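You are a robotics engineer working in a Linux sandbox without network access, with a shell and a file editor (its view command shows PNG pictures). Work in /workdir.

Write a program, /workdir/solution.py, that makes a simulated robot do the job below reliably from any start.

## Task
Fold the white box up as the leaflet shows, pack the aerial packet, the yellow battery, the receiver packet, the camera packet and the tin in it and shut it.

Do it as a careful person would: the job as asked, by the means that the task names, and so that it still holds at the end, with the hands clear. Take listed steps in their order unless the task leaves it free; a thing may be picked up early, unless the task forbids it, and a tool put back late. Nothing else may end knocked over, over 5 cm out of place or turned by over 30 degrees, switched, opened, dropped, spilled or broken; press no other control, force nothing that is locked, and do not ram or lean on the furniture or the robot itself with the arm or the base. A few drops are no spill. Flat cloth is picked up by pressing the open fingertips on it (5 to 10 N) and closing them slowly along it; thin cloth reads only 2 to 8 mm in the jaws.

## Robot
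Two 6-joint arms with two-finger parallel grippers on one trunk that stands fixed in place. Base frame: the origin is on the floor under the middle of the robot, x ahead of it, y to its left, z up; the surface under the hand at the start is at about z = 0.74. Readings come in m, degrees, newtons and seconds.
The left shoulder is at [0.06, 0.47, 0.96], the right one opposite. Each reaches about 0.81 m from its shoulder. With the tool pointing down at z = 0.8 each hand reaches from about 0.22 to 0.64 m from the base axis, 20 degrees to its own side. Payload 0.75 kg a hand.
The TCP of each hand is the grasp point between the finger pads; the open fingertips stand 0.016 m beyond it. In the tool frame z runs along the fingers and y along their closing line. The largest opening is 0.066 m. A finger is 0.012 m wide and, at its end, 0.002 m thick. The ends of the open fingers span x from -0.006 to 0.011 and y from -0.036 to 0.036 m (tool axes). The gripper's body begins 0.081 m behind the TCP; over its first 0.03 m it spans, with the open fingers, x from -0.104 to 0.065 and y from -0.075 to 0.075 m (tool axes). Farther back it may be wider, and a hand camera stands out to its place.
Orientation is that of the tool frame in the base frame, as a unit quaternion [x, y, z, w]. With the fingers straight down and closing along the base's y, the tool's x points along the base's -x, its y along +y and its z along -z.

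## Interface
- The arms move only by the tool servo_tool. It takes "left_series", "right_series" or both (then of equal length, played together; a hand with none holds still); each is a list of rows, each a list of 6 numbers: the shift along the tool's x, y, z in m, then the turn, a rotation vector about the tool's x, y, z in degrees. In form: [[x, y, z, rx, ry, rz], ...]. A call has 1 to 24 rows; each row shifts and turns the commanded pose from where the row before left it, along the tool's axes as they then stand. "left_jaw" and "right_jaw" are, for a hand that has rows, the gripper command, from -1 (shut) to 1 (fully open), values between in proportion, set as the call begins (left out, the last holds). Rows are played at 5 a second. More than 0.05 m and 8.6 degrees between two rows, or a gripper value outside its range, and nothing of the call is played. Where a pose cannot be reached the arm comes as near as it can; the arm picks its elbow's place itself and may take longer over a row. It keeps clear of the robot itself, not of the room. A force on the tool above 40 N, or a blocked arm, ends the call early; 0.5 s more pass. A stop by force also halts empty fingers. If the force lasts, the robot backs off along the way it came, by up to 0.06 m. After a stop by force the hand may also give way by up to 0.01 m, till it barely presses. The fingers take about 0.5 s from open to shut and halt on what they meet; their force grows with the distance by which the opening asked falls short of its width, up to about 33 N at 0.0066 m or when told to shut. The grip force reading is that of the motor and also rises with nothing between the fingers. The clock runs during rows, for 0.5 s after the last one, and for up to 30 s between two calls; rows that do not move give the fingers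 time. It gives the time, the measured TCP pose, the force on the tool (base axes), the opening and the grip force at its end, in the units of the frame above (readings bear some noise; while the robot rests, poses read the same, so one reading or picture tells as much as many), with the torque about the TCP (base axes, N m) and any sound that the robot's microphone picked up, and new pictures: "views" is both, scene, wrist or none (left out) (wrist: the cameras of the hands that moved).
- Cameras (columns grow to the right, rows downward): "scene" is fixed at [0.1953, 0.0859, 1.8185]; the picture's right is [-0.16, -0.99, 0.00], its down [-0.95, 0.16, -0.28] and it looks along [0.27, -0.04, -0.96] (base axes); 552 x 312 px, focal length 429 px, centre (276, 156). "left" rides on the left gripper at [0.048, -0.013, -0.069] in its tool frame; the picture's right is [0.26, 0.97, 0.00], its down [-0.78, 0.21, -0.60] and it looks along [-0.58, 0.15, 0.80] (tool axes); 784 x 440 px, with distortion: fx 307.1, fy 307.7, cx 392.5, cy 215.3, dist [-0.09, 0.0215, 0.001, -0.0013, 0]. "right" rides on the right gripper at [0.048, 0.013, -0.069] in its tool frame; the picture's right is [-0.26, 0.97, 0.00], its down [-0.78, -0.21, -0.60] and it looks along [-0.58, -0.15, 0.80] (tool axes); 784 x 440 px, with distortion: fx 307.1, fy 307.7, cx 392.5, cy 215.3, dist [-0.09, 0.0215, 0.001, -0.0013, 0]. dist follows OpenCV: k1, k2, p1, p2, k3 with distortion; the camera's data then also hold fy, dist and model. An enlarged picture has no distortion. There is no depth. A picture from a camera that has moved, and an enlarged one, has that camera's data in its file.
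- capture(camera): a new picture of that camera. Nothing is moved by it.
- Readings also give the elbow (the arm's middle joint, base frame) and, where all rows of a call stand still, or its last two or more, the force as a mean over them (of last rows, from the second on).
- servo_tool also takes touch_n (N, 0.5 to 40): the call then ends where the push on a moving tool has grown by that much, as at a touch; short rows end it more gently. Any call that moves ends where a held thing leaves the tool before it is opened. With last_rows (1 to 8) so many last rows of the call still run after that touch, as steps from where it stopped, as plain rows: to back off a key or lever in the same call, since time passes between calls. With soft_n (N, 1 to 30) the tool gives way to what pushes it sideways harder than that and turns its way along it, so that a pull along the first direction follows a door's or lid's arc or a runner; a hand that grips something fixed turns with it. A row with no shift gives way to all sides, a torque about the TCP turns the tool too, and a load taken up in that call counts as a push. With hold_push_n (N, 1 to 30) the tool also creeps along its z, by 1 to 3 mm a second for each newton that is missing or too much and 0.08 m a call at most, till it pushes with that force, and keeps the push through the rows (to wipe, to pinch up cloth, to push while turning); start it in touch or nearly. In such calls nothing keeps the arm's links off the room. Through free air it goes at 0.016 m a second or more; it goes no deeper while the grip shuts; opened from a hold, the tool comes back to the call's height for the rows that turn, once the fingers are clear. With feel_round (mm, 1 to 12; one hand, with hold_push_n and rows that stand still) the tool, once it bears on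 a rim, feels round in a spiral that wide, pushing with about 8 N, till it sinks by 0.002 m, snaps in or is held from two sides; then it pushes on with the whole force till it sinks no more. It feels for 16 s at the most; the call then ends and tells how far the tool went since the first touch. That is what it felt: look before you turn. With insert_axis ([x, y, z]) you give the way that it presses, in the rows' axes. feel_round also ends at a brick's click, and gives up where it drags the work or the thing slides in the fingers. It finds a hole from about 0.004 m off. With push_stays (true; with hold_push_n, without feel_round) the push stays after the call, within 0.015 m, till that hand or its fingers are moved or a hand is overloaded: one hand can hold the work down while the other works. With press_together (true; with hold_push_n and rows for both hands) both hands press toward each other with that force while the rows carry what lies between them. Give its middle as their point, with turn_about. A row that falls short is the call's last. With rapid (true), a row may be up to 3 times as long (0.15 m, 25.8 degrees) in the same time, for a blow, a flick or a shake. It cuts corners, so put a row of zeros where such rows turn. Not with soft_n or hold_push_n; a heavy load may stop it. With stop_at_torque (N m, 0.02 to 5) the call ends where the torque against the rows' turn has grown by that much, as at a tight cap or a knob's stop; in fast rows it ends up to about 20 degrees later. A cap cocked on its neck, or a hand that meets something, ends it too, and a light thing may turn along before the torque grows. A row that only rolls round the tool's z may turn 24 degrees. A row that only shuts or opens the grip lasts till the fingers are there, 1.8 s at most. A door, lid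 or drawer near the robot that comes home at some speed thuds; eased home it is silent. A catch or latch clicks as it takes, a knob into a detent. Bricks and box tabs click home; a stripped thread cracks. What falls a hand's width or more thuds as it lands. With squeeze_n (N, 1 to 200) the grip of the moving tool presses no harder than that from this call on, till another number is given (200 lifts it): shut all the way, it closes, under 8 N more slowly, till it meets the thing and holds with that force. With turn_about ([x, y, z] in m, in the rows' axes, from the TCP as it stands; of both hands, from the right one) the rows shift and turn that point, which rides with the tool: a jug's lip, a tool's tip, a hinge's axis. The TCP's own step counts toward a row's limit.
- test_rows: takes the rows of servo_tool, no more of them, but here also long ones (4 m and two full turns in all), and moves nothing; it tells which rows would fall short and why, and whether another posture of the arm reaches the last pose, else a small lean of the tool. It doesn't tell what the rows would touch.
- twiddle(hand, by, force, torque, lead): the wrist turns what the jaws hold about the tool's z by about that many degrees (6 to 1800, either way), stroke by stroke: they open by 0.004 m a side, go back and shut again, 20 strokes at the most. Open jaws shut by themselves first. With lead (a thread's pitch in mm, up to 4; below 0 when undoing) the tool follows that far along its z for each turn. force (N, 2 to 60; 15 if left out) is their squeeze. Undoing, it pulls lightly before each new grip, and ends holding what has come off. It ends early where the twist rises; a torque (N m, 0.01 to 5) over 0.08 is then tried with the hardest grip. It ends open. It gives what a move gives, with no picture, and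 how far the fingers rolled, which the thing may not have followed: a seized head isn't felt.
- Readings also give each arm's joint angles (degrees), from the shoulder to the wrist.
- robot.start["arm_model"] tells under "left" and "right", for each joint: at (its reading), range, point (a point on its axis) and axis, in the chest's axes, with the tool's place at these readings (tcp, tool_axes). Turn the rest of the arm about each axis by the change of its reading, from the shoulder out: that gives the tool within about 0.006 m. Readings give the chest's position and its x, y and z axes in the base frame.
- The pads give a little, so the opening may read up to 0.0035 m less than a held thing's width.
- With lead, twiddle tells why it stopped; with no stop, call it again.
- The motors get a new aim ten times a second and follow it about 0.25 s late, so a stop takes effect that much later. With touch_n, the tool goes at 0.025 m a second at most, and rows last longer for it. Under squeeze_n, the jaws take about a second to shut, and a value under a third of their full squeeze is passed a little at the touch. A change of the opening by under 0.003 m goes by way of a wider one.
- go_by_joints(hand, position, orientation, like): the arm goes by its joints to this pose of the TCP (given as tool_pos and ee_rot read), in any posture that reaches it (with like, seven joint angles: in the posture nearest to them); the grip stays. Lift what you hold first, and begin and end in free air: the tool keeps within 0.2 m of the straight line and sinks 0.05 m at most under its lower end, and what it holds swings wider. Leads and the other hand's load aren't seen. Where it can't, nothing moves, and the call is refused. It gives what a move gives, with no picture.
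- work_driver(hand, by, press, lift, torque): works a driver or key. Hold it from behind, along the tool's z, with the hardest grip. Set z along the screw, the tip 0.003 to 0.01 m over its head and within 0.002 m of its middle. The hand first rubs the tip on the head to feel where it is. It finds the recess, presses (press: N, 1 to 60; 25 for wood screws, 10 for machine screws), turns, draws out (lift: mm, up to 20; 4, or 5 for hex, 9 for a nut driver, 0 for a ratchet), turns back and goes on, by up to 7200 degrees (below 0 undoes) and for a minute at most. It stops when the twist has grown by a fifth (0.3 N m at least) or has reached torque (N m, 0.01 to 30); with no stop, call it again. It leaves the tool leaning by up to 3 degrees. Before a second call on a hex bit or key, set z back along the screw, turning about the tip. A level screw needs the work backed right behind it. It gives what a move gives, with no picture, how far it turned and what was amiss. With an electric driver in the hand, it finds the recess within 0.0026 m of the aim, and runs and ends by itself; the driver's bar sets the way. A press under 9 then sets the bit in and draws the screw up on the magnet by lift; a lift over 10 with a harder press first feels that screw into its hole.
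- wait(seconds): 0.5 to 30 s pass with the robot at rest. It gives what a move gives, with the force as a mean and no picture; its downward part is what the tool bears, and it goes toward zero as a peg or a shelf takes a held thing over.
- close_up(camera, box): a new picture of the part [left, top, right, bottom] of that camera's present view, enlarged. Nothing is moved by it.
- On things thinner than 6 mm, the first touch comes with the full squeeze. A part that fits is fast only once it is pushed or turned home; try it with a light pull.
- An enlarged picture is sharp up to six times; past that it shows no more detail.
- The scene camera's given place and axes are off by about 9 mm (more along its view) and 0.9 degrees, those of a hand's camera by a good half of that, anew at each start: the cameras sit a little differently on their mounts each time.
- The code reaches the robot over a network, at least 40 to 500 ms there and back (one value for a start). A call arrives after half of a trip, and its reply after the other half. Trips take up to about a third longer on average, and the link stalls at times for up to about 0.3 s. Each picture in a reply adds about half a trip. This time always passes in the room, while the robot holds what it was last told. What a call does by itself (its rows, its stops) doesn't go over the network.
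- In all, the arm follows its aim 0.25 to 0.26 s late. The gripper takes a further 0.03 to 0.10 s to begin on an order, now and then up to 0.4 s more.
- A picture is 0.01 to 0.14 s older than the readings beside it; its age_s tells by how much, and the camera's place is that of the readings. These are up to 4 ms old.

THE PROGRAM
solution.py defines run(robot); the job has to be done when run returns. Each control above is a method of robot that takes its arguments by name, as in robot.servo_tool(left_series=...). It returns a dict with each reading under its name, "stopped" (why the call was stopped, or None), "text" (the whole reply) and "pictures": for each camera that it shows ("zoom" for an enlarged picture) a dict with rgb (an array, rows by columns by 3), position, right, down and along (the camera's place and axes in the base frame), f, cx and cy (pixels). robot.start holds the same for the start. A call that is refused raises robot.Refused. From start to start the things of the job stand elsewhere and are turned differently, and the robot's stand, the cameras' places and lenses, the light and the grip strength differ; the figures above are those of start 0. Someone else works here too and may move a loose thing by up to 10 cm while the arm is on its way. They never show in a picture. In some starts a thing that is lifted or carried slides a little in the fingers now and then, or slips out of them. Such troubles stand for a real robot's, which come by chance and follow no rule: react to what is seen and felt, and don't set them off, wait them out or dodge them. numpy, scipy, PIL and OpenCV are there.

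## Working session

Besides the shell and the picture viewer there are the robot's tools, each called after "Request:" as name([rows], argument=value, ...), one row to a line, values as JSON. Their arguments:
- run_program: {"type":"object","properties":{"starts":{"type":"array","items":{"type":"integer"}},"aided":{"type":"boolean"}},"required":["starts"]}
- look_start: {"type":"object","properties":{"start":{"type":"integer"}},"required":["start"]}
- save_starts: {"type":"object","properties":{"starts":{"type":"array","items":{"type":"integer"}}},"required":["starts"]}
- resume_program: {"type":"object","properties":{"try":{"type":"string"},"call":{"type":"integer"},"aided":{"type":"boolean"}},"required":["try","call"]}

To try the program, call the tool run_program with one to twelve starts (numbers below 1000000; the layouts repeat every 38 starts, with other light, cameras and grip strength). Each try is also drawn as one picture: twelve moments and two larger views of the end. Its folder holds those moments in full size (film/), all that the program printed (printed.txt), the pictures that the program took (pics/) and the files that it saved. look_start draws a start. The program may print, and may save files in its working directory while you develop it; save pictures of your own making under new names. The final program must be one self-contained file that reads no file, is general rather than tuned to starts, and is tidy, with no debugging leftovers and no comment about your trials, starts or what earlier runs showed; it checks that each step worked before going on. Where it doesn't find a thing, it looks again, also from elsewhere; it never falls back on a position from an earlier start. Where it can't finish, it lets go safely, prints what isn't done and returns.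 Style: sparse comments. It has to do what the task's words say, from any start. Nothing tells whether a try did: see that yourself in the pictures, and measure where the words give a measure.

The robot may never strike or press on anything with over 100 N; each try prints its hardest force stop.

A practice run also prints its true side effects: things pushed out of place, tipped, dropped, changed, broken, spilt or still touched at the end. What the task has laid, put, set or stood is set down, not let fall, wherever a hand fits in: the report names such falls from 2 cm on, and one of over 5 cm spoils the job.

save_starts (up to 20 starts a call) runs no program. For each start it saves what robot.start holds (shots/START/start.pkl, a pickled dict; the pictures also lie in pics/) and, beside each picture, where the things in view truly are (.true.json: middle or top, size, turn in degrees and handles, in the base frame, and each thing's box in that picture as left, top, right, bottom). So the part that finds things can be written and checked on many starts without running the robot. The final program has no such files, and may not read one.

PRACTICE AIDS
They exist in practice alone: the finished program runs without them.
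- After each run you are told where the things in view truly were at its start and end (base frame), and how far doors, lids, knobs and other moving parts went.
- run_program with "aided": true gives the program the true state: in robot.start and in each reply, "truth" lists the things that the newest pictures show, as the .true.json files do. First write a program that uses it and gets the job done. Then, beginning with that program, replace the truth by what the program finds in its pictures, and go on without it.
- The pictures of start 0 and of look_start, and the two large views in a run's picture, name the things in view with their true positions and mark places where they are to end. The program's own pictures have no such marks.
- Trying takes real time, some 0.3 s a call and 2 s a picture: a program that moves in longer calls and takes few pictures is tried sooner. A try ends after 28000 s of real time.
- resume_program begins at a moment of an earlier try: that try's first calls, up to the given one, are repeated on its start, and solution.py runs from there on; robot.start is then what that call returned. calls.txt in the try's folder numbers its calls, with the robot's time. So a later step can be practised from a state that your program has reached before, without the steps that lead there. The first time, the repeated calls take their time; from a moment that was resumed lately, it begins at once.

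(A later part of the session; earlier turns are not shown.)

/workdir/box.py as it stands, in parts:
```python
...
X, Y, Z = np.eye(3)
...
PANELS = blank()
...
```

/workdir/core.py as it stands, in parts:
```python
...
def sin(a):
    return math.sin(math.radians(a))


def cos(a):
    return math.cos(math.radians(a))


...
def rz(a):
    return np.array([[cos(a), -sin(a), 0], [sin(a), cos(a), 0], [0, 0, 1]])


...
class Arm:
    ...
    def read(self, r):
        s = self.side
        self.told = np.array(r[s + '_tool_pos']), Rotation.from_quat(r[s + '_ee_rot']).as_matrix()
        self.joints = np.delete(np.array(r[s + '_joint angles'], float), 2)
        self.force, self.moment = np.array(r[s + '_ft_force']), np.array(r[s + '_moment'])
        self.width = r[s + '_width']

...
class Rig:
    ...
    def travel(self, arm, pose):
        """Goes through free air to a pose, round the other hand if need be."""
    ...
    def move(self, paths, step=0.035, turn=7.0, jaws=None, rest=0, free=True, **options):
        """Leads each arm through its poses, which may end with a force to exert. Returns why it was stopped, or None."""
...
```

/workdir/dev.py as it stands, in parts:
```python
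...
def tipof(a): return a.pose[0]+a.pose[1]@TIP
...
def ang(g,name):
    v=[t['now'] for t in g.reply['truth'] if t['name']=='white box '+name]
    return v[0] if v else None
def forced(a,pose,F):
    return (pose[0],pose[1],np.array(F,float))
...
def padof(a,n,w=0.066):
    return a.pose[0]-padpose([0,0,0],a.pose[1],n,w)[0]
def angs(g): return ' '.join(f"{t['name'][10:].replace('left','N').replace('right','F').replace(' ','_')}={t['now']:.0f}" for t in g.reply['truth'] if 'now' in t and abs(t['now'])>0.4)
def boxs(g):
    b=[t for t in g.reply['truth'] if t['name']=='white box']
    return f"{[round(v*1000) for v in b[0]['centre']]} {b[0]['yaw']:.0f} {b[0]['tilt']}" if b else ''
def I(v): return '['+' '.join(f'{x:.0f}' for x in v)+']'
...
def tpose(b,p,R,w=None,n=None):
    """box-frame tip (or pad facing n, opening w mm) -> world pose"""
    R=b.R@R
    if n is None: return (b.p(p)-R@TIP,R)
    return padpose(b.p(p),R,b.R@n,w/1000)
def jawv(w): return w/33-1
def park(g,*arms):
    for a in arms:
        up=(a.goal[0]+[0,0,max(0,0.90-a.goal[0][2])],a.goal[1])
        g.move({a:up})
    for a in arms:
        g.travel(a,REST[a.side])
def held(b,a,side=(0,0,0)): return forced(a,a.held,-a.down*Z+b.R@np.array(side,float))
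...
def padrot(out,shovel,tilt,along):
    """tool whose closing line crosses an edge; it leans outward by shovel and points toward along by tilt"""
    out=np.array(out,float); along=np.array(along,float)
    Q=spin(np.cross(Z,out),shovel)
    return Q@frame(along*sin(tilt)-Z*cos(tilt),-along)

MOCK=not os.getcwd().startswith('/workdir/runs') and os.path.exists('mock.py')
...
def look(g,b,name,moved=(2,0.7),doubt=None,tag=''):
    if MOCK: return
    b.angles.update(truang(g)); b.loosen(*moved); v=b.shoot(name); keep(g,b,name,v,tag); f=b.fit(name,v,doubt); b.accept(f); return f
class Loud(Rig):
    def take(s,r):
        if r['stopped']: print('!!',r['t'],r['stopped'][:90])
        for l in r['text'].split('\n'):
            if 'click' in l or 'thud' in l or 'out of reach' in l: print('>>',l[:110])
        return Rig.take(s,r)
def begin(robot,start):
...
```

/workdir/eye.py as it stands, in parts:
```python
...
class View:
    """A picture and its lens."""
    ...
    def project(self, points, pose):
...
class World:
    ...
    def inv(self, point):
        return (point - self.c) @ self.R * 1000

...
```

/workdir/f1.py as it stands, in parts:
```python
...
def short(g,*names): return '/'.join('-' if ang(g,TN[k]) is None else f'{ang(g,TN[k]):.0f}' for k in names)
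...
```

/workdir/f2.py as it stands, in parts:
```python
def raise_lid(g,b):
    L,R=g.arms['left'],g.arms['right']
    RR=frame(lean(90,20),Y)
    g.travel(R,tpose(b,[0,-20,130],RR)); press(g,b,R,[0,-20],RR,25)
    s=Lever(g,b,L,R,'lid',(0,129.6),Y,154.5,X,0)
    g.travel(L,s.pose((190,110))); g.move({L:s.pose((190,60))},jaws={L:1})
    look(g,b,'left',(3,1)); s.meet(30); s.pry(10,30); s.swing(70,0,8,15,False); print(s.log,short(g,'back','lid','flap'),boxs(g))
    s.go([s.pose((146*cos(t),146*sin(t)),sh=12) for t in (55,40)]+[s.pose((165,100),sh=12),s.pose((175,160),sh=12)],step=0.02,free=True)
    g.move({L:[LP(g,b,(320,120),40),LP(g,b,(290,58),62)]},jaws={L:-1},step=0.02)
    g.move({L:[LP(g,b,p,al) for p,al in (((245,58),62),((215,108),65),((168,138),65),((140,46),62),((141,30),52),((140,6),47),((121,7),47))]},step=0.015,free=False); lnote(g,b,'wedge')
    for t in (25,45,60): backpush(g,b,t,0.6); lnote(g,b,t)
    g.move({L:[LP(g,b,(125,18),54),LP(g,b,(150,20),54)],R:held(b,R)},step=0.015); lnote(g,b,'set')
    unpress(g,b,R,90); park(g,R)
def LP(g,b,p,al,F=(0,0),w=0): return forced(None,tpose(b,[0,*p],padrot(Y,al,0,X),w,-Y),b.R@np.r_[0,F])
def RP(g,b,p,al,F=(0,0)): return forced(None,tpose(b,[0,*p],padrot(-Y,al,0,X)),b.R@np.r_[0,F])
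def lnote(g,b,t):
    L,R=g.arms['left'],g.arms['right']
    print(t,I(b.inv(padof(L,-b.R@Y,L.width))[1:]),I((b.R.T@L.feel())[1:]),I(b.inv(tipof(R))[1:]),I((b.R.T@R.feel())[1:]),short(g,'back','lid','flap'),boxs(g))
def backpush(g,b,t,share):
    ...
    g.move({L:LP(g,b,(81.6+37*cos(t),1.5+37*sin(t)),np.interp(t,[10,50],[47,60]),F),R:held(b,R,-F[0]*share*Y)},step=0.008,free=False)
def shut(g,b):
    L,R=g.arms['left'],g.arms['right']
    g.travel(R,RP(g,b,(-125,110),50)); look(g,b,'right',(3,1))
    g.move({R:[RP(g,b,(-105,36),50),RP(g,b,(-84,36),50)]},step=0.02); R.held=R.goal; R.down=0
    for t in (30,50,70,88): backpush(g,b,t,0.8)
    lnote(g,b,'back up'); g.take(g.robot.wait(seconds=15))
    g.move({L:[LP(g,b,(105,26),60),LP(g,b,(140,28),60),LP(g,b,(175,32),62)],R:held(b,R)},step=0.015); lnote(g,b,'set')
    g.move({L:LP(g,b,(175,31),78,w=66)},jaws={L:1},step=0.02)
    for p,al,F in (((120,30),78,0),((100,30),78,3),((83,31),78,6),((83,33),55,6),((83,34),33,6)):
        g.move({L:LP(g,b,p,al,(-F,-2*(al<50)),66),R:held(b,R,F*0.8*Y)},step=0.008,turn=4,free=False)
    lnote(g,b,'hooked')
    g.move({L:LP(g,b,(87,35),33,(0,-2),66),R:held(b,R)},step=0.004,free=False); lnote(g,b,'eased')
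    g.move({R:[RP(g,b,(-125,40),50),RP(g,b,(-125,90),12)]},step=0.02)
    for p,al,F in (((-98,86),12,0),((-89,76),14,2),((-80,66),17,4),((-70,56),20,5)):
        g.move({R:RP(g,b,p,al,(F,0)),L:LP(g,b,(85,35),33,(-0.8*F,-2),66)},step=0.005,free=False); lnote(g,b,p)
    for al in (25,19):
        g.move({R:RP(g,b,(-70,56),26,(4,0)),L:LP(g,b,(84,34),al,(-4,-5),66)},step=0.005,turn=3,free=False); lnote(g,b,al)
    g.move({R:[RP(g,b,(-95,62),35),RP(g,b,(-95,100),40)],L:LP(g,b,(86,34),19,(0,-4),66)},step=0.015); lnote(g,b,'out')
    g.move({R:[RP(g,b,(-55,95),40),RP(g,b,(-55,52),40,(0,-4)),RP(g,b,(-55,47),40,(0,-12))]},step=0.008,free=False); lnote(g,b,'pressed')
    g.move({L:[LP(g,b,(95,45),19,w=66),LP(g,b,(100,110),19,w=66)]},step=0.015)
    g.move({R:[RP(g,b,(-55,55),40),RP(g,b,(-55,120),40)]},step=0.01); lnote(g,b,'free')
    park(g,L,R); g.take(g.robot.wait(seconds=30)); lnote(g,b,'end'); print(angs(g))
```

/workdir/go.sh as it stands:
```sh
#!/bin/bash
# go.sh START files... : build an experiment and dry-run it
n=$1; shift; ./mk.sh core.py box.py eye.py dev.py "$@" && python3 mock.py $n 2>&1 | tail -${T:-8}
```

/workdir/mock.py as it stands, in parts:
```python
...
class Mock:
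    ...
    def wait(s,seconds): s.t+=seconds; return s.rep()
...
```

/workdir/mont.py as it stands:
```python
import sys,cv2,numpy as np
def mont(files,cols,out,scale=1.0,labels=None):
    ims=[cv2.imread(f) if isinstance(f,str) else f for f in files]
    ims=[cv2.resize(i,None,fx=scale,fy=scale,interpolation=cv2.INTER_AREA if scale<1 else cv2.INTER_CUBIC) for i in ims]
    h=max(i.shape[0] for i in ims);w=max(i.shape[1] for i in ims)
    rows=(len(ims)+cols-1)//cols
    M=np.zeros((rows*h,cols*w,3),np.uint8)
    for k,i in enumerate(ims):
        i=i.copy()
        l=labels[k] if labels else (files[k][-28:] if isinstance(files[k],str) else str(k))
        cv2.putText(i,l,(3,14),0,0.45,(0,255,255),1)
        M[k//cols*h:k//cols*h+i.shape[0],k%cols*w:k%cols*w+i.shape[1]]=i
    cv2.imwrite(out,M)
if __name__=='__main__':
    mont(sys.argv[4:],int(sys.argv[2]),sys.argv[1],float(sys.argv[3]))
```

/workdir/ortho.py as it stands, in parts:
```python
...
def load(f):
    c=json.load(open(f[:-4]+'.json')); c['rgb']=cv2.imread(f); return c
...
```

```bash
cd /workdir; grep -n capture runs/050_start9/calls.txt | tail -1; awk '$1>=492 && $1<=503 {printf "%s %s %s | ", $1,$2,$4}' runs/050_start9/calls.txt
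python3 - <<'E'
s=open('f2.py').read()
s=s[:s.index('def shut')].replace("def RP(g,b,p,al,F=(0,0)): return forced(None,tpose(b,[0,*p],padrot(-Y,al,0,X)),b.R@np.r_[0,F])","def RP(g,b,p,al,F=(0,0),w=0): return forced(None,tpose(b,[0,*p],padrot(-Y,al,0,X),w,-Y),b.R@np.r_[0,F])").replace("I(b.inv(tipof(R))[1:])","I(b.inv(padof(R,-b.R@Y,R.width))[1:])").replace("short(g,'back','lid','flap'),boxs(g))\ndef backpush","short(g,'back','lid','flap','near back ear'),boxs(g))\ndef backpush")
s+='''def shut(g,b):
    L,R=g.arms['left'],g.arms['right']
    g.travel(R,RP(g,b,(-125,110),50)); look(g,b,'right',(3,1))
    g.move({R:[RP(g,b,(-105,42),50),RP(g,b,(-84,42),50)]},step=0.02); R.held=R.goal; R.down=0
    g.move({L:[LP(g,b,(175,30),60),LP(g,b,(185,22),72,w=66)]},jaws={L:1},step=0.02)
    for p,al,F in (((135,18),72,0),((120,20),73,2),((108,24),75,4),((96,28),77,6),((83,31),78,6),((83,33),55,6),((83,34),35,6)):
        g.move({L:LP(g,b,p,al,(-F,-2*(al<50)),66),R:held(b,R,F*0.8*Y)},step=0.008,turn=4,free=False); lnote(g,b,p)
    g.move({L:LP(g,b,(87,35),35,(0,-2),66),R:held(b,R)},step=0.004,free=False); lnote(g,b,'eased')
    g.move({R:[RP(g,b,(-125,44),50),RP(g,b,(-125,90),12,w=19)]},step=0.02,jaws={R:jawv(19)})
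    for p,al,F in (((-102,86),12,0),((-91,76),14,2),((-83,67),22,4),((-79,58),36,4),((-68.5,56),40,7)):
        g.move({R:RP(g,b,p,al,(F,0),19),L:LP(g,b,(85,35),35,(-0.6*F,-2),66)},step=0.005,free=False); lnote(g,b,p)
    for al,F in ((28,5),(22,8),(19,10)):
        g.move({R:RP(g,b,(-68.5,56),40,(7,0),19),L:LP(g,b,(84,34),al,(-4,-F),66)},step=0.005,turn=3,free=False); lnote(g,b,al)
    g.move({R:[RP(g,b,(-95,60),40,w=19),RP(g,b,(-100,100),40)],L:LP(g,b,(87,34),19,(0,-6),66)},step=0.015); lnote(g,b,'out')
    g.move({R:[RP(g,b,(-55,95),40),RP(g,b,(-55,52),40,(0,-4)),RP(g,b,(-55,47),40,(0,-12))]},jaws={R:-1},step=0.008,free=False); lnote(g,b,'pressed')
    g.move({L:[LP(g,b,(95,45),19,w=66),LP(g,b,(100,110),19,w=66)]},step=0.015)
    g.move({R:[RP(g,b,(-55,55),40),RP(g,b,(-55,120),40)]},step=0.01); lnote(g,b,'free')
    park(g,L,R); g.take(g.robot.wait(seconds=30)); lnote(g,b,'end'); print(angs(g))
'''
open('f2.py','w').write(s)
E
cat > e29.py <<'E'
def run(robot):
    g,b=begin(robot,9); shut(g,b)
E
T=30 ./go.sh 9 f1.py f2.py e29.py
```

```text
500:500 690.3 s capture
492 678.0 servo_tool | 493 679.2 servo_tool | 494 680.8 servo_tool | 495 683.8 servo_tool | 496 684.7 servo_tool | 497 686.8 go_by_joints | 498 689.1 go_by_joints | 499 690.2 wait | 500 690.3 capture | 501 692.6 servo_tool | 502 694.4 servo_tool | 503 695.6 servo_tool | mock ok: calls 29 time 85 pictures 0
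```

Request:
resume_program(try="050_start9", call=497, aided=true)

```text
start 9: the program ran to its end; ended at 766 s after 31 calls; force stops 0; side effects: none; picture: runs/051_start9/film.png
truly, at the start (base frame, m): white box middle [0.406, -0.065, 0.741], turned -5.0 degrees; aerial packet middle [0.555, 0.364, 0.751], turned 133.0 degrees; white box inside top [0.407, -0.064, 0.743], turned -5.0 degrees; yellow battery middle [0.314, -0.41, 0.75], turned 108.0 degrees; receiver packet middle [0.301, 0.372, 0.75], turned -95.0 degrees; camera packet middle [0.367, 0.508, 0.751], turned -70.0 degrees; tin middle [0.48, -0.374, 0.751], turned -159.0 degrees; white box lid flap middle [0.432, 0.236, 0.741], turned to 0.0 degrees (shut 90.0, open 0.0); white box lid middle [0.424, 0.14, 0.741], turned to 0.0 degrees (shut 90.0, open 0.0); white box left lid wing middle [0.309, 0.153, 0.741], turned to 0.0 degrees (shut 90.0, open 0.0); white box right lid wing middle [0.539, 0.134, 0.741], turned to 0.0 degrees (shut 90.0, open 0.0); white box left front ear middle [0.272, -0.162, 0.741], turned to -0.0 degrees (shut 90.0, open 0.0); white box back wall middle [0.415, 0.04, 0.741], turned to -0.0 degrees (shut 90.0, open 0.0); white box front wall middle [0.397, -0.171, 0.741], turned to -0.0 degrees (shut 90.0, open 0.0); white box wall top middle [0.395, -0.198, 0.741], turned to -0.0 degrees (shut 90.0, open 0.0); white box left side middle [0.281, -0.055, 0.741], turned to 0.0 degrees (shut 90.0, open 0.0)
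truly, at the end (base frame, m): white box middle [0.403, -0.071, 0.741], turned -5.0 degrees; aerial packet middle [0.555, 0.364, 0.751], turned 133.0 degrees; white box inside top [0.403, -0.07, 0.743], turned -5.0 degrees; yellow battery middle [0.314, -0.41, 0.75], turned 108.0 degrees; receiver packet middle [0.301, 0.372, 0.75], turned -95.0 degrees; camera packet middle [0.367, 0.508, 0.751], turned -70.0 degrees; tin middle [0.48, -0.374, 0.751], turned -159.0 degrees; white box wall top middle [0.395, -0.15, 0.79], turned to 86.1 degrees (shut 90.0, open 0.0); white box front wall middle [0.395, -0.153, 0.766], turned to 89.4 degrees (shut 90.0, open 0.0); white box inner wall middle [0.395, -0.146, 0.766], turned to 93.1 degrees (shut 90.0, open 0.0); white box lid flap middle [0.411, 0.012, 0.948], turned to 1.0 degrees (shut 90.0, open 0.0); white box lid middle [0.412, 0.028, 0.853], turned to 50.8 degrees (shut 90.0, open 0.0); white box left lid wing middle [0.314, 0.019, 0.853], turned to 90.1 degrees (shut 90.0, open 0.0); white box left side middle [0.301, -0.062, 0.766], turned to 89.1 degrees (shut 90.0, open 0.0); white box right side middle [0.504, -0.081, 0.766], turned to 89.1 degrees (shut 90.0, open 0.0); white box back wall middle [0.412, 0.026, 0.76], turned to 49.0 degrees (shut 90.0, open 0.0)
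truly, parts that move: white box lid flap turns from 90 (shut) to 0 (open) degrees: 0 at the start, -31.3 to 106.2 on the way, 1 at the end; white box lid turns from 90 (shut) to 0 (open) degrees: 0 at the start, 0 to 90.5 on the way, 50.8 at the end; white box left lid wing turns from 90 (shut) to 0 (open) degrees: 0 at the start, 0 to 90.3 on the way, 90.1 at the end; white box right lid wing turns from 90 (shut) to 0 (open) degrees: 0 at the start, 0 to 93.4 on the way, 93.2 at the end; white box left front ear turns from 90 (shut) to 0 (open) degrees: -0 at the start, -0 to -0 on the way, -0 at the end; white box back wall turns from 90 (shut) to 0 (open) degrees: -0 at the start, -0.1 to 90.9 on the way, 49 at the end; white box front wall turns from 90 (shut) to 0 (open) degrees: -0 at the start, -0 to 90.5 on the way, 89.4 at the end; white box wall top turns from 90 (shut) to 0 (open) degrees: -0 at the start, -0 to 86.1 on the way, 86.1 at the end
(135, 18) [134 19] [3 5] [-84 43] [-1 -2] 42/56/-/85 [405, -62, 742] -4 0
(120, 20) [118 23] [3 3] [-84 43] [0 -0] 52/57/-/86 [405, -62, 742] -3 0
(108, 24) [103 26] [3 3] [-83 44] [-3 -1] 61/57/-/87 [402, -60, 744] -3 1
(96, 28) [94 29] [8 2] [-82 44] [-5 -0] 69/49/-/88 [403, -60, 745] -3 1
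(83, 31) [84 30] [11 0] [-84 44] [-8 1] 90/40/51/90 [404, -62, 744] -3 1
(83, 33) [83 33] [8 -3] [-84 44] [-6 2] 90/48/51/90 [404, -62, 746] -4 2
(83, 34) [82 35] [11 2] [-84 44] [-6 0] 90/71/50/90 [405, -62, 745] -4 2
eased [87 36] [-4 -1] [-84 45] [1 -2] 89/67/50/90 [403, -61, 741] -3 0
(-102, 86) [86 36] [3 3] [-102 86] [-3 1] 90/66/50/90 [405, -60, 741] -3 0
(-91, 76) [85 37] [6 6] [-92 76] [-7 1] 90/65/66/90 [405, -61, 741] -3 0
(-83, 67) [84 37] [4 1] [-81 68] [-2 2] 90/64/85/90 [406, -62, 741] -3 0
(-79, 58) [83 38] [3 2] [-76 60] [-1 0] 90/68/89/90 [405, -63, 741] -4 0
(-68.5, 56) [84 37] [10 5] [-67 59] [-8 3] 90/66/101/90 [406, -62, 741] -3 0
28 [85 40] [13 13] [-68 56] [-8 -2] 91/67/100/91 [407, -63, 741] -4 0
22 [84 43] [7 9] [-71 52] [-6 2] 91/71/104/94 [408, -65, 741] -5 0
19 [84 45] [14 24] [-71 52] [-8 -5] 91/72/106/98 [408, -66, 741] -5 0
out [87 42] [-3 4] [-93 104] [-0 -3] 88/78/58/89 [407, -66, 741] -5 0
pressed [88 41] [-2 -0] [-54 54] [-2 20] 90/89/-2/90 [407, -64, 741] -5 0
free [100 117] [0 -3] [-55 120] [0 -3] 84/70/-2/89 [406, -66, 741] -5 0
end [365 190] [-1 -0] [-207 189] [0 -0] 49/51/1/86 [403, -71, 741] -5 0
wall_top=86 front_wall=89 inner_wall=93 lid_flap=1 lid=51 N_lid_wing=90 N_side=89 F_side=89 back_wall=49 N_back_ear=86
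```

```bash
cd /workdir
python3 - <<'E'
s=open('f2.py').read()
a=s.index("    g.move({R:[RP(g,b,(-125,44),50)"); z=s.index("    g.move({R:[RP(g,b,(-55,95),40)")
s=s[:a]+'''    g.move({R:[RP(g,b,(-125,44),50),RP(g,b,(-125,90),12,w=30)]},step=0.02,jaws={R:jawv(30)})
    for p,al,F,l,D in (((-102,86),12,0,35,2),((-91,76),12,2,35,2),((-80,68),14,3,35,3),((-72,68),16,3,33,4),((-70,74),18,3,31,5),((-68,72),35,4,30,5),((-68,68),60,7,30,5),
                       ((-68,68),60,7,27,6),((-68,68),60,7,24,7),((-68,68),60,7,22,8)):
        g.move({R:RP(g,b,p,al,(F,0),30),L:LP(g,b,(85,35),l,(-0.6*F,-D),66)},step=0.005,turn=4,free=False); lnote(g,b,(*p,al,l))
    if not MOCK and ang(g,'lid')<75: return
    g.move({R:[RP(g,b,(-95,70),60,w=30),RP(g,b,(-100,100),40)],L:LP(g,b,(87,34),21,(0,-7),66)},step=0.015); lnote(g,b,'out')
'''+s[z:]
s=s.replace("(F*0.8*Y)},step=0.008,turn=4,free=False); lnote(g,b,p)","XX").replace("R:held(b,R,F*0.8*Y)},step=0.008,turn=4,free=False); lnote(g,b,p)","R:held(b,R,F*0.8*Y)},step=0.008,turn=4,free=False)")
open('f2.py','w').write(s)
E
T=30 ./go.sh 9 f1.py f2.py e29.py
```

```text
mock ok: calls 31 time 88 pictures 0
```

Request:
resume_program(try="050_start9", call=497, aided=true)

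```text
start 9: the program ran to its end; ended at 722 s after 24 calls; force stops 0; side effects: spares box front is still touched; spares box lid is still touched; spares box flap is still touched; picture: runs/052_start9/film.png
truly, at the start (base frame, m): white box middle [0.406, -0.065, 0.741], turned -5.0 degrees; aerial packet middle [0.555, 0.364, 0.751], turned 133.0 degrees; white box inside top [0.407, -0.064, 0.743], turned -5.0 degrees; yellow battery middle [0.314, -0.41, 0.75], turned 108.0 degrees; receiver packet middle [0.301, 0.372, 0.75], turned -95.0 degrees; camera packet middle [0.367, 0.508, 0.751], turned -70.0 degrees; tin middle [0.48, -0.374, 0.751], turned -159.0 degrees; white box lid flap middle [0.432, 0.236, 0.741], turned to 0.0 degrees (shut 90.0, open 0.0); white box lid middle [0.424, 0.14, 0.741], turned to 0.0 degrees (shut 90.0, open 0.0); white box left lid wing middle [0.309, 0.153, 0.741], turned to 0.0 degrees (shut 90.0, open 0.0); white box right lid wing middle [0.539, 0.134, 0.741], turned to 0.0 degrees (shut 90.0, open 0.0); white box left front ear middle [0.272, -0.162, 0.741], turned to -0.0 degrees (shut 90.0, open 0.0); white box back wall middle [0.415, 0.04, 0.741], turned to -0.0 degrees (shut 90.0, open 0.0); white box front wall middle [0.397, -0.171, 0.741], turned to -0.0 degrees (shut 90.0, open 0.0); white box wall top middle [0.395, -0.198, 0.741], turned to -0.0 degrees (shut 90.0, open 0.0); white box left side middle [0.281, -0.055, 0.741], turned to 0.0 degrees (shut 90.0, open 0.0)
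truly, at the end (base frame, m): white box middle [0.41, -0.064, 0.741], turned -4.0 degrees; aerial packet middle [0.555, 0.364, 0.751], turned 133.0 degrees; white box inside top [0.41, -0.063, 0.743], turned -4.0 degrees; yellow battery middle [0.314, -0.41, 0.75], turned 108.0 degrees; camera packet middle [0.367, 0.508, 0.751], turned -70.0 degrees; tin middle [0.48, -0.374, 0.751], turned -159.0 degrees; white box wall top middle [0.404, -0.142, 0.79], turned to 79.5 degrees (shut 90.0, open 0.0); white box lid flap middle [0.405, -0.127, 0.836], turned to 100.7 degrees (shut 90.0, open 0.0); white box front wall middle [0.404, -0.146, 0.766], turned to 90.6 degrees (shut 90.0, open 0.0); white box inner wall middle [0.404, -0.138, 0.767], turned to 99.5 degrees (shut 90.0, open 0.0); white box back wall middle [0.416, 0.016, 0.766], turned to 91.5 degrees (shut 90.0, open 0.0); white box lid middle [0.411, -0.053, 0.822], turned to 63.2 degrees (shut 90.0, open 0.0); white box right back ear middle [0.492, -0.003, 0.766], turned to 113.5 degrees (shut 90.0, open 0.0); white box left back ear middle [0.338, 0.009, 0.766], turned to 113.2 degrees (shut 90.0, open 0.0); white box left lid wing middle [0.313, -0.056, 0.807], turned to 90.2 degrees (shut 90.0, open 0.0); white box right side middle [0.512, -0.072, 0.766], turned to 88.7 degrees (shut 90.0, open 0.0)
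truly, parts that move: white box lid flap turns from 90 (shut) to 0 (open) degrees: 0 at the start, 0 to 107 on the way, 100.7 at the end; white box lid turns from 90 (shut) to 0 (open) degrees: 0 at the start, 0 to 70.7 on the way, 63.2 at the end; white box left lid wing turns from 90 (shut) to 0 (open) degrees: 0 at the start, 0 to 90.2 on the way, 90.2 at the end; white box right lid wing turns from 90 (shut) to 0 (open) degrees: 0 at the start, 0 to 93.3 on the way, 93.3 at the end; white box left front ear turns from 90 (shut) to 0 (open) degrees: -0 at the start, -0 to -0 on the way, -0 at the end; white box back wall turns from 90 (shut) to 0 (open) degrees: -0 at the start, -0 to 91.5 on the way, 91.5 at the end; white box front wall turns from 90 (shut) to 0 (open) degrees: -0 at the start, -0 to 90.6 on the way, 90.6 at the end; white box wall top turns from 90 (shut) to 0 (open) degrees: -0 at the start, -0 to 79.5 on the way, 79.5 at the end
eased [87 35] [-5 -0] [-83 44] [0 -2] 89/67/50/90 [403, -60, 741] -4 0
(-102, 86, 12, 35) [85 36] [4 3] [-101 89] [-3 1] 90/67/50/90 [405, -61, 741] -4 0
(-91, 76, 12, 35) [86 35] [6 4] [-92 77] [-7 1] 90/66/66/90 [405, -62, 741] -4 0
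(-80, 68, 14, 35) [86 36] [7 8] [-79 69] [-7 -1] 90/65/89/90 [405, -62, 741] -4 0
(-72, 68, 16, 33) [86 39] [7 7] [-73 68] [-7 -1] 90/64/100/90 [405, -63, 741] -4 0
(-70, 74, 18, 31) [85 40] [7 10] [-72 70] [-1 -5] 90/64/104/90 [406, -65, 741] -4 0
(-68, 72, 35, 30) [84 40] [9 15] [-69 71] [-4 -3] 90/65/107/90 [406, -66, 741] -4 0
(-68, 68, 60, 30) [85 42] [15 16] [-70 75] [-20 10] 91/64/101/94 [409, -65, 741] -4 0
(-68, 68, 60, 27) [87 44] [16 18] [-70 74] [-18 7] 91/63/100/99 [409, -64, 741] -4 0
(-68, 68, 60, 24) [88 47] [20 23] [-70 74] [-17 8] 91/63/101/110 [410, -64, 741] -4 0
(-68, 68, 60, 22) [88 49] [21 26] [-70 74] [-16 7] 92/63/101/113 [410, -64, 741] -4 0
```

```bash
cd /workdir
python3 - <<'E'
s=open('f2.py').read()
a=s.index("    g.move({R:[RP(g,b,(-125,44),50)"); z=s.index("    g.move({R:[RP(g,b,(-55,95),40)")
s=s[:a]+'''    def C(la,f,r=26): t=90+la; return np.array([81.6+153*cos(t)+r*cos(t+f)+1.5*sin(t+f)-1,49.5+153*sin(t)+r*sin(t+f)-1.5*cos(t+f)-1.8])
    g.move({R:[RP(g,b,(-125,44),50),RP(g,b,(-120,130),63,w=36),RP(g,b,C(56,52),63,w=36)]},step=0.02,jaws={R:jawv(36)})
    for p,F,l in ((C(69,52),0,35),(C(69,72),3,35),(C(70,88),6,34),(C(71,97),8,33),((-66,70),11,32),((-66,62),11,28),((-66,55),11,24)):
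        g.move({R:RP(g,b,p,63,(F,-1-2*(F>10)),36),L:LP(g,b,(85,35),l,(-0.7*F,-2),66)},step=0.004,turn=4,free=False); lnote(g,b,I(p))
    if not MOCK and ang(g,'lid')<75: return
    g.move({R:RP(g,b,(-74,57),63,w=36),L:LP(g,b,(87,34),23,(0,-4),66)},step=0.004,free=False); lnote(g,b,'off')
    g.move({R:[RP(g,b,(-95,70),60,w=36),RP(g,b,(-100,110),40)]},step=0.015); lnote(g,b,'out')
'''+s[z:]
open('f2.py','w').write(s)
E
T=30 ./go.sh 9 f1.py f2.py e29.py
```

```text
mock ok: calls 29 time 86 pictures 0
```

Request:
resume_program(try="050_start9", call=497, aided=true)

```text
start 9: the program ran to its end; ended at 767 s after 31 calls; force stops 0; side effects: none; picture: runs/053_start9/film.png
truly, at the start (base frame, m): white box middle [0.406, -0.065, 0.741], turned -5.0 degrees; aerial packet middle [0.555, 0.364, 0.751], turned 133.0 degrees; white box inside top [0.407, -0.064, 0.743], turned -5.0 degrees; yellow battery middle [0.314, -0.41, 0.75], turned 108.0 degrees; receiver packet middle [0.301, 0.372, 0.75], turned -95.0 degrees; camera packet middle [0.367, 0.508, 0.751], turned -70.0 degrees; tin middle [0.48, -0.374, 0.751], turned -159.0 degrees; white box lid flap middle [0.432, 0.236, 0.741], turned to 0.0 degrees (shut 90.0, open 0.0); white box lid middle [0.424, 0.14, 0.741], turned to 0.0 degrees (shut 90.0, open 0.0); white box left lid wing middle [0.309, 0.153, 0.741], turned to 0.0 degrees (shut 90.0, open 0.0); white box right lid wing middle [0.539, 0.134, 0.741], turned to 0.0 degrees (shut 90.0, open 0.0); white box left front ear middle [0.272, -0.162, 0.741], turned to -0.0 degrees (shut 90.0, open 0.0); white box back wall middle [0.415, 0.04, 0.741], turned to -0.0 degrees (shut 90.0, open 0.0); white box front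 wall middle [0.397, -0.171, 0.741], turned to -0.0 degrees (shut 90.0, open 0.0); white box wall top middle [0.395, -0.198, 0.741], turned to -0.0 degrees (shut 90.0, open 0.0); white box left side middle [0.281, -0.055, 0.741], turned to 0.0 degrees (shut 90.0, open 0.0)
truly, at the end (base frame, m): aerial packet middle [0.555, 0.364, 0.751], turned 133.0 degrees; white box inside top [0.405, -0.061, 0.743], turned -6.0 degrees; yellow battery middle [0.314, -0.41, 0.75], turned 108.0 degrees; receiver packet middle [0.301, 0.372, 0.75], turned -95.0 degrees; camera packet middle [0.367, 0.508, 0.751], turned -70.0 degrees; tin middle [0.48, -0.374, 0.751], turned -159.0 degrees; white box wall top middle [0.397, -0.141, 0.79], turned to 79.9 degrees (shut 90.0, open 0.0); white box front wall middle [0.397, -0.145, 0.766], turned to 89.5 degrees (shut 90.0, open 0.0); white box inner wall middle [0.397, -0.138, 0.767], turned to 99.1 degrees (shut 90.0, open 0.0); white box lid flap middle [0.398, -0.133, 0.763], turned to 84.9 degrees (shut 90.0, open 0.0); white box lid middle [0.405, -0.056, 0.786], turned to 94.8 degrees (shut 90.0, open 0.0); white box left side middle [0.304, -0.053, 0.766], turned to 89.7 degrees (shut 90.0, open 0.0); white box right lid wing middle [0.501, -0.068, 0.768], turned to 92.9 degrees (shut 90.0, open 0.0); white box right side middle [0.506, -0.073, 0.766], turned to 89.7 degrees (shut 90.0, open 0.0); white box back wall middle [0.413, 0.019, 0.766], turned to 87.6 degrees (shut 90.0, open 0.0); leaflet middle [0.701, -0.015, 0.873], turned -84.0 degrees
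truly, parts that move: white box lid flap turns from 90 (shut) to 0 (open) degrees: 0 at the start, 0 to 112.9 on the way, 84.9 at the end; white box lid turns from 90 (shut) to 0 (open) degrees: 0 at the start, 0 to 94.8 on the way, 94.8 at the end; white box left lid wing turns from 90 (shut) to 0 (open) degrees: 0 at the start, 0 to 90.2 on the way, 90.1 at the end; white box right lid wing turns from 90 (shut) to 0 (open) degrees: 0 at the start, 0 to 93.3 on the way, 92.9 at the end; white box left front ear turns from 90 (shut) to 0 (open) degrees: -0 at the start, -0 to -0 on the way, -0 at the end; white box back wall turns from 90 (shut) to 0 (open) degrees: -0 at the start, -0 to 90.6 on the way, 87.6 at the end; white box front wall turns from 90 (shut) to 0 (open) degrees: -0 at the start, -0 to 90.5 on the way, 89.5 at the end; white box wall top turns from 90 (shut) to 0 (open) degrees: -0 at the start, -0 to 79.9 on the way, 79.9 at the end
eased [88 36] [-4 0] [-81 46] [-0 -2] 89/68/50/90 [404, -59, 741] -3 0
[-85 90] [86 34] [3 2] [-84 91] [1 1] 89/70/51/90 [406, -61, 741] -4 0
[-80 83] [85 34] [3 0] [-78 83] [-4 3] 89/71/72/90 [405, -62, 742] -4 0
[-74 76] [84 34] [8 1] [-70 80] [-6 4] 87/72/91/89 [404, -63, 741] -5 0
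[-71 72] [84 34] [9 1] [-67 75] [-9 5] 87/74/98/89 [405, -63, 741] -5 0
[-66 70] [85 35] [13 2] [-64 73] [-15 7] 90/71/107/90 [407, -60, 742] -5 0
[-66 62] [86 35] [15 3] [-64 64] [-12 5] 90/74/110/90 [408, -59, 742] -5 0
[-66 55] [86 37] [17 5] [-64 56] [-13 4] 91/77/113/91 [408, -59, 743] -6 1
off [87 35] [3 6] [-73 56] [2 -5] 87/83/92/89 [407, -61, 741] -6 0
out [87 34] [2 6] [-85 121] [-0 -1] 87/83/92/89 [407, -61, 741] -6 0
pressed [87 31] [1 0] [-57 45] [1 13] 88/94/86/91 [406, -62, 741] -6 0
free [100 113] [-2 -2] [-54 119] [0 -4] 88/95/85/89 [405, -63, 741] -6 0
end [365 190] [-1 -1] [-207 190] [0 -2] -/95/85/- [405, -63, 741] -6 0
wall_top=80 front_wall=90 inner_wall=99 lid_flap=85 lid=95 N_side=90 N_lid_wing=90 F_lid_wing=93 F_side=90
```

```bash
cd /workdir; python3 -c "
from PIL import Image
im=Image.open('runs/053_start9/film.png'); im.crop((0,610,1280,1000)).save('v/a.png')"; ls v | head -50
```

```text
a.png
b.png
ortho0.png
```

View /workdir/v/a.png

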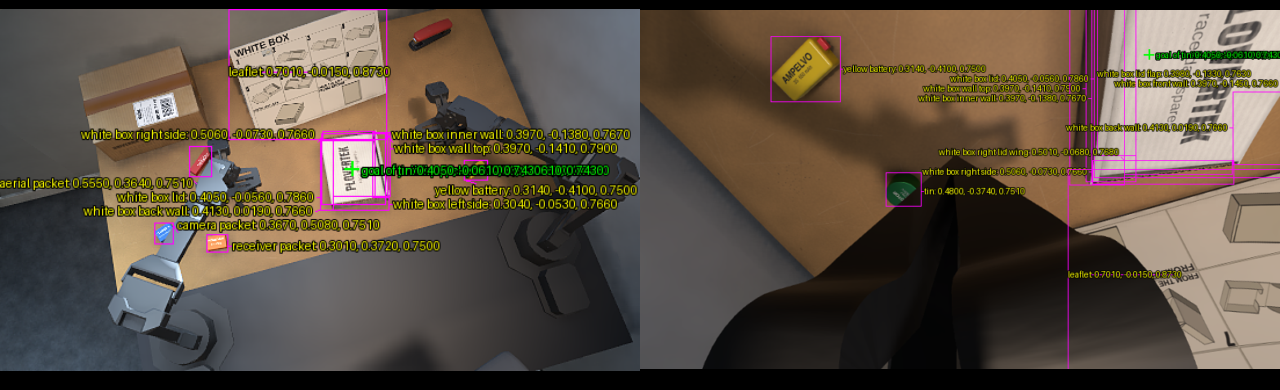

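```bash
cd /workdir && cat lay.py; python3 - <<'E'
import json
T=json.load(open('shots/9/pics/000_scene.true.json'))
print(T.keys()); 
for t in T['things']: print({k:v for k,v in t.items() if k not in('box',)})
E
```

```text
import json,pickle,sys
from flat import OUT,pix,cam
from core import *
from mont import mont
ims=[]
for n in map(int,sys.argv[1:]):
    s=pickle.load(open(f'shots/{n}/start.pkl','rb')); c=s['pictures']['scene']; p,R=cam(c)
    S=0.0035; ys=np.arange(0.7,-0.7,-S); xs=np.arange(0.95,0.0,-S)
    P=np.stack(np.broadcast_arrays(xs[:,None],ys[None,:],0.74),-1); uv=pix(c,(P-p)@R).astype(np.float32)
    o=cv2.remap(c['rgb'][...,::-1].copy(),uv[...,0],uv[...,1],cv2.INTER_LINEAR)
    f=lambda x,y:(int((0.7-y)/S),int((0.95-x)/S))
    for sy in (-.47,.47): cv2.circle(o,f(0.06,sy),int(0.58/S),(0,255,255),1)
    b=[t for t in json.load(open(f'shots/{n}/pics/000_scene.true.json'))['things'] if t['name']=='white box'][0]
    Q=OUT@rz(b['yaw'])[:2,:2].T+b['centre'][:2]
    cv2.polylines(o,[np.array([f(*q) for q in Q])],True,(255,0,255),1); cv2.putText(o,str(n),(5,20),0,0.7,(0,255,0),2)
    ims.append(o)
while len(ims)%4: ims.append(ims[0]*0)
cv2.imwrite('v/a.png',np.vstack([np.hstack(ims[i:i+4]) for i in range(0,len(ims),4)]))
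dict_keys(['time_s', 'things'])
{'name': 'white box', 'centre': [0.406, -0.065, 0.741], 'size': [0.203, 0.163, 0.003], 'yaw': -5.0, 'tilt': 0, 'foot_top_z': [0.74, 0.743]}
{'name': 'aerial packet', 'centre': [0.555, 0.364, 0.751], 'size': [0.096, 0.024, 0.022], 'yaw': 133.0, 'tilt': 0, 'foot_top_z': [0.74, 0.762]}
{'name': 'white box inside', 'top': [0.407, -0.064, 0.743], 'size': [0.176, 0.126], 'yaw': -5.0}
{'name': 'yellow battery', 'centre': [0.314, -0.41, 0.75], 'size': [0.067, 0.03, 0.021], 'yaw': 108.0, 'tilt': 0, 'foot_top_z': [0.74, 0.761]}
{'name': 'receiver packet', 'centre': [0.301, 0.372, 0.75], 'size': [0.054, 0.038, 0.02], 'yaw': -95.0, 'tilt': 0, 'foot_top_z': [0.74, 0.76]}
{'name': 'camera packet', 'centre': [0.367, 0.508, 0.751], 'size': [0.048, 0.036, 0.022], 'yaw': -70.0, 'tilt': 0, 'foot_top_z': [0.74, 0.762]}
{'name': 'tin', 'centre': [0.48, -0.374, 0.751], 'size': [0.043, 0.043, 0.022], 'yaw': -159.0, 'tilt': 0, 'foot_top_z': [0.74, 0.762]}
{'name': 'white box lid flap', 'centre': [0.432, 0.236, 0.741], 'handles': [[0.433, 0.248, 0.741]], 'moves': 'turns', 'axis': [1.0, -0.08, 0.0], 'pivot': [0.43, 0.216, 0.741], 'now': 0.0, 'shut_open': [90.0, 0.0]}
{'name': 'white box lid', 'centre': [0.424, 0.14, 0.741], 'moves': 'turns', 'axis': [1.0, -0.08, 0.0], 'pivot': [0.417, 0.064, 0.741], 'now': 0.0, 'shut_open': [90.0, 0.0]}
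{'name': 'white box left lid wing', 'centre': [0.309, 0.153, 0.741], 'handles': [[0.296, 0.165, 0.741]], 'moves': 'turns', 'axis': [0.08, 1.0, 0.0], 'pivot': [0.327, 0.149, 0.741], 'now': 0.0, 'shut_open': [90.0, 0.0]}
{'name': 'white box right lid wing', 'centre': [0.539, 0.134, 0.741], 'handles': [[0.554, 0.143, 0.741]], 'moves': 'turns', 'axis': [-0.08, -1.0, 0.0], 'pivot': [0.52, 0.132, 0.741], 'now': 0.0, 'shut_open': [90.0, 0.0]}
{'name': 'white box left front ear', 'centre': [0.272, -0.162, 0.741], 'handles': [[0.28, -0.185, 0.741]], 'moves': 'turns', 'axis': [-1.0, 0.08, 0.0], 'pivot': [0.274, -0.133, 0.741], 'now': -0.0, 'shut_open': [90.0, 0.0]}
{'name': 'white box back wall', 'centre': [0.415, 0.04, 0.741], 'moves': 'turns', 'axis': [1.0, -0.08, 0.0], 'pivot': [0.413, 0.016, 0.741], 'now': -0.0, 'shut_open': [90.0, 0.0]}
{'name': 'white box front wall', 'centre': [0.397, -0.171, 0.741], 'moves': 'turns', 'axis': [-1.0, 0.08, 0.0], 'pivot': [0.4, -0.147, 0.741], 'now': -0.0, 'shut_open': [90.0, 0.0]}
{'name': 'white box wall top', 'centre': [0.395, -0.198, 0.741], 'moves': 'turns', 'axis': [-1.0, 0.08, 0.0], 'pivot': [0.395, -0.194, 0.741], 'now': -0.0, 'shut_open': [90.0, 0.0]}
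{'name': 'white box left side', 'centre': [0.281, -0.055, 0.741], 'moves': 'turns', 'axis': [0.08, 1.0, 0.0], 'pivot': [0.305, -0.057, 0.741], 'now': 0.0, 'shut_open': [90.0, 0.0]}
```

```bash
cd /workdir && cat > lay2.py <<'E'
import json,pickle,sys
from eye import *
ims=[]; S=0.005
for n in range(38):
    s=pickle.load(open(f'shots/{n}/start.pkl','rb')); v=View(s['pictures']['scene'])
    ys=np.arange(0.7,-0.7,-S); xs=np.arange(0.9,0.1,-S)
    P=np.stack(np.broadcast_arrays(xs[:,None],ys[None,:],0.74),-1); uv=v.project(P,v.pose).astype(np.float32)
    o=cv2.remap(v.rgb[...,::-1].copy(),uv[...,0],uv[...,1],cv2.INTER_LINEAR)
    f=lambda x,y:(int((0.7-y)/S),int((0.9-x)/S))
    T={}
    for c in ('scene','left','right'): T.update({t['name']:t for t in json.load(open(f'shots/{n}/pics/000_{c}.true.json'))['things']})
    b=T['white box']
    for pn in PANELS.values():
        Q=np.array(pn[3])/1000@rz(b['yaw'])[:2,:2].T+b['centre'][:2]; cv2.polylines(o,[np.array([f(*q) for q in Q])],True,(255,0,255),1)
    for k in ('aerial packet','yellow battery','receiver packet','camera packet','tin'):
        if k in T: cv2.circle(o,f(*T[k]['centre'][:2]),7,(0,255,255),1)
    cv2.putText(o,str(n),(5,20),0,0.7,(0,255,0),2); ims.append(o)
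while len(ims)%5: ims.append(ims[0]*0)
G=np.vstack([np.hstack(ims[i:i+5]) for i in range(0,len(ims),5)])
cv2.imwrite('v/a.png',G)
E
python3 lay2.py
```

```text
(no output)
```

View /workdir/v/a.png

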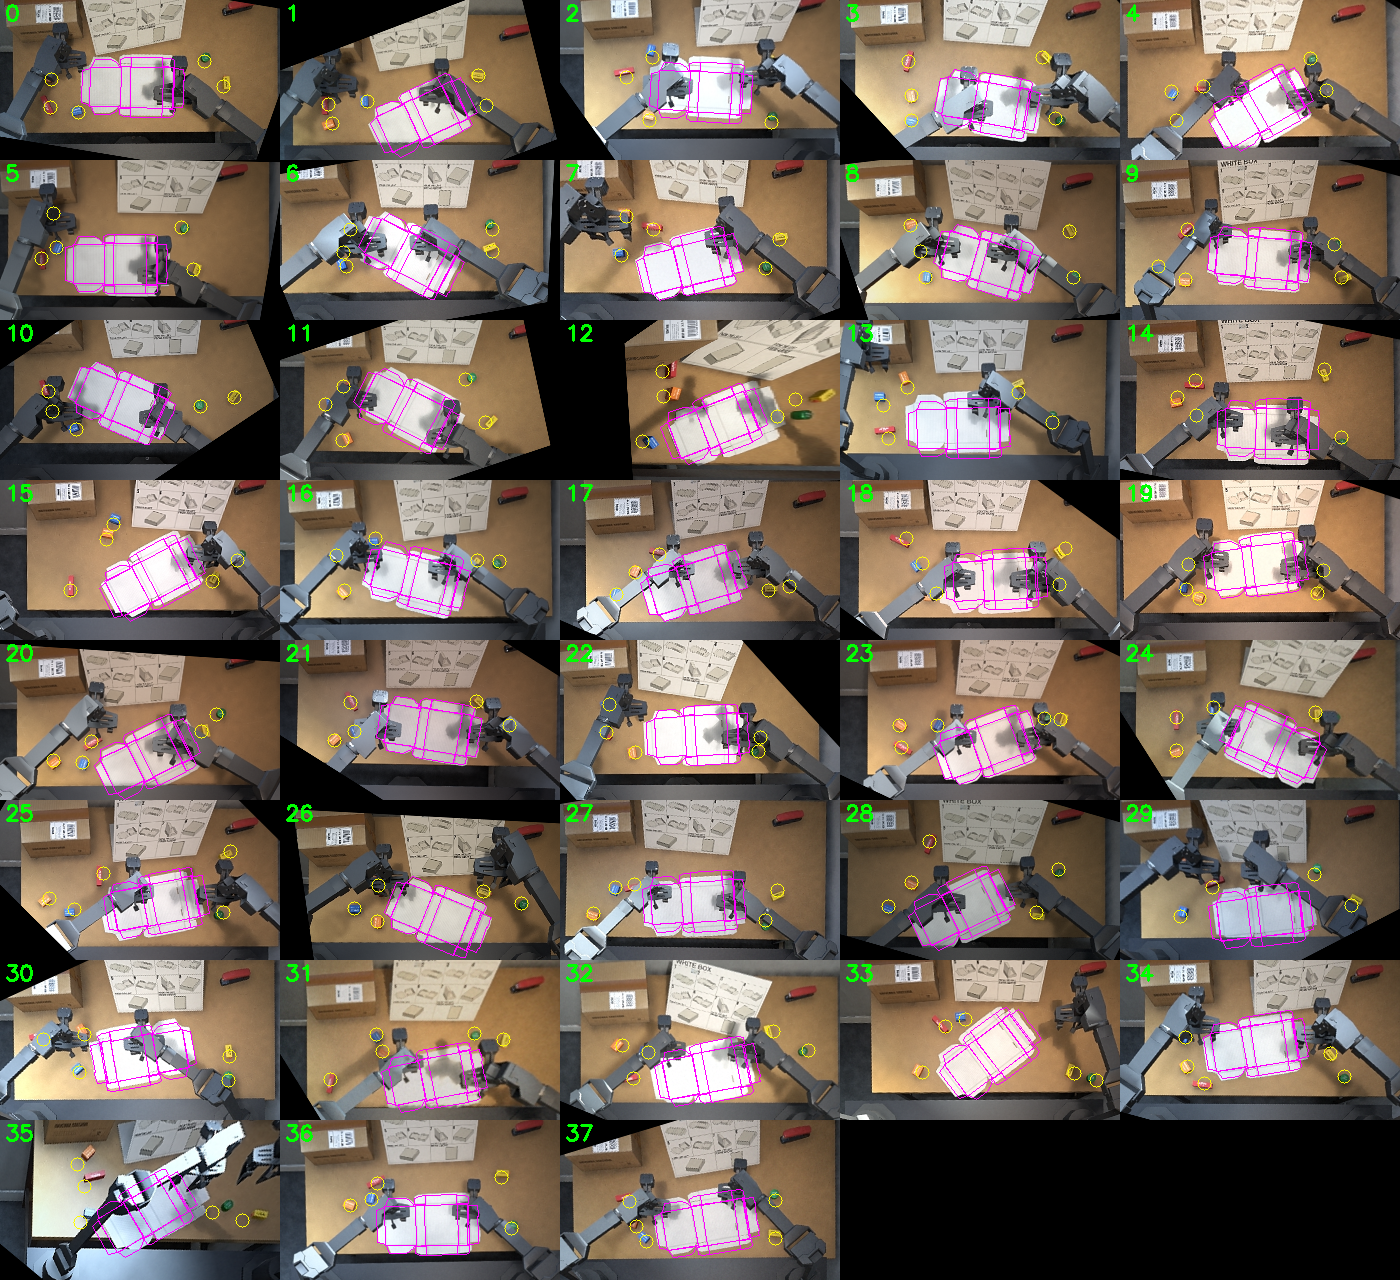

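```bash
cd /workdir
cat runs/*/printed.txt | grep -h -E '^(!!|>>)' | sed -E 's/[0-9]+(\.[0-9]+)?/N/g' | sort | uniq -c | sort -rn | head -12
python3 - <<'E'
import json,pickle
from core import *
names=('aerial packet','yellow battery','receiver packet','camera packet','tin')
G=[];Z=set();C=set();X=[]
for n in range(38):
    s=pickle.load(open(f'shots/{n}/start.pkl','rb')); T={}
    for c in ('scene','left','right'): T.update({t['name']:t for t in json.load(open(f'shots/{n}/pics/000_{c}.true.json'))['things']})
    Z.add(T['white box']['centre'][2]); C.add(tuple(np.round(s['chest position'],3)))
    P={}
    for k in names:
        if k in T:
            t=T[k]; a,b=np.array(t['size'][:2])/2; u=np.linspace(-1,1,21)
            q=np.array([(a*x,b*y) for x in u for y in (-1,1)]+[(a*y,b*x) for x in u for y in (-1,1)])
            if k=='tin': q=q/np.linalg.norm(q,axis=1)[:,None]*a
            P[k]=q@rz(t['yaw'])[:2,:2].T+t['centre'][:2]; X.append((k,*t['centre'][:2],tuple(t['size']),t['tilt']))
    G.append((round(1000*min(np.linalg.norm(P[a][:,None]-P[b][None],axis=2).min() for a in P for b in P if a<b)),n,len(P)))
print(sorted(G)[:14],Z,C)
for k in names:
    v=np.array([x[1:3] for x in X if x[0]==k]); print(k,len(v),v.min(0),v.max(0),{x[3:] for x in X if x[0]==k})
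print([ (n,t['centre'],t['yaw'],t.get('size')) for n in range(38) for c in ('scene',) for t in json.load(open(f'shots/{n}/pics/000_{c}.true.json'))['things'] if t['name']=='leaflet'][:5])
E
```

```text
      4 !! stopped in row N (left hand): the force on the tool passed its limit at N N (the readings are from after the 
      4 !! N stopped in row N (left hand): the force on the tool passed its limit at N N (the readings
      2 !! N stopped in row N (right hand): the held thing left the tool; the commanded pose is now the
      2 !! N stopped in row N (right hand): the force on the tool passed its limit at N N (the reading
      2 !! N stopped in row N (right hand): the force on the tool passed its limit at N N (the readin
      1 >> left hand out of reach, approached as far as the arm can: row N (row N: the arm can't take that pose from this
      1 >> heard: click, click
      1 !! N stopped in row N (right hand): the arm was blocked; the commanded pose is now the measured
      1 !! N stopped (right hand): the held thing left the tool; the commanded pose is now the measured
[(20, 6, 5), (20, 27, 5), (21, 36, 5), (22, 10, 5), (30, 1, 5), (32, 19, 5), (35, 31, 5), (35, 37, 5), (38, 15, 5), (38, 22, 5), (39, 5, 5), (42, 23, 5), (44, 20, 5), (46, 12, 5)] {0.741} {(np.float64(-0.0), np.float64(0.0), np.float64(0.96))}
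aerial packet 38 [0.282 0.172] [0.695 0.491] {((0.096, 0.024, 0.022), 0)}
yellow battery 37 [ 0.306 -0.515] [ 0.652 -0.193] {((0.067, 0.03, 0.021), 0)}
receiver packet 37 [0.281 0.168] [0.675 0.532] {((0.054, 0.038, 0.02), 0)}
camera packet 38 [0.288 0.072] [0.676 0.508] {((0.048, 0.036, 0.022), 0)}
tin 37 [ 0.29  -0.583] [ 0.609 -0.208] {((0.043, 0.043, 0.022), 0)}
[]
```

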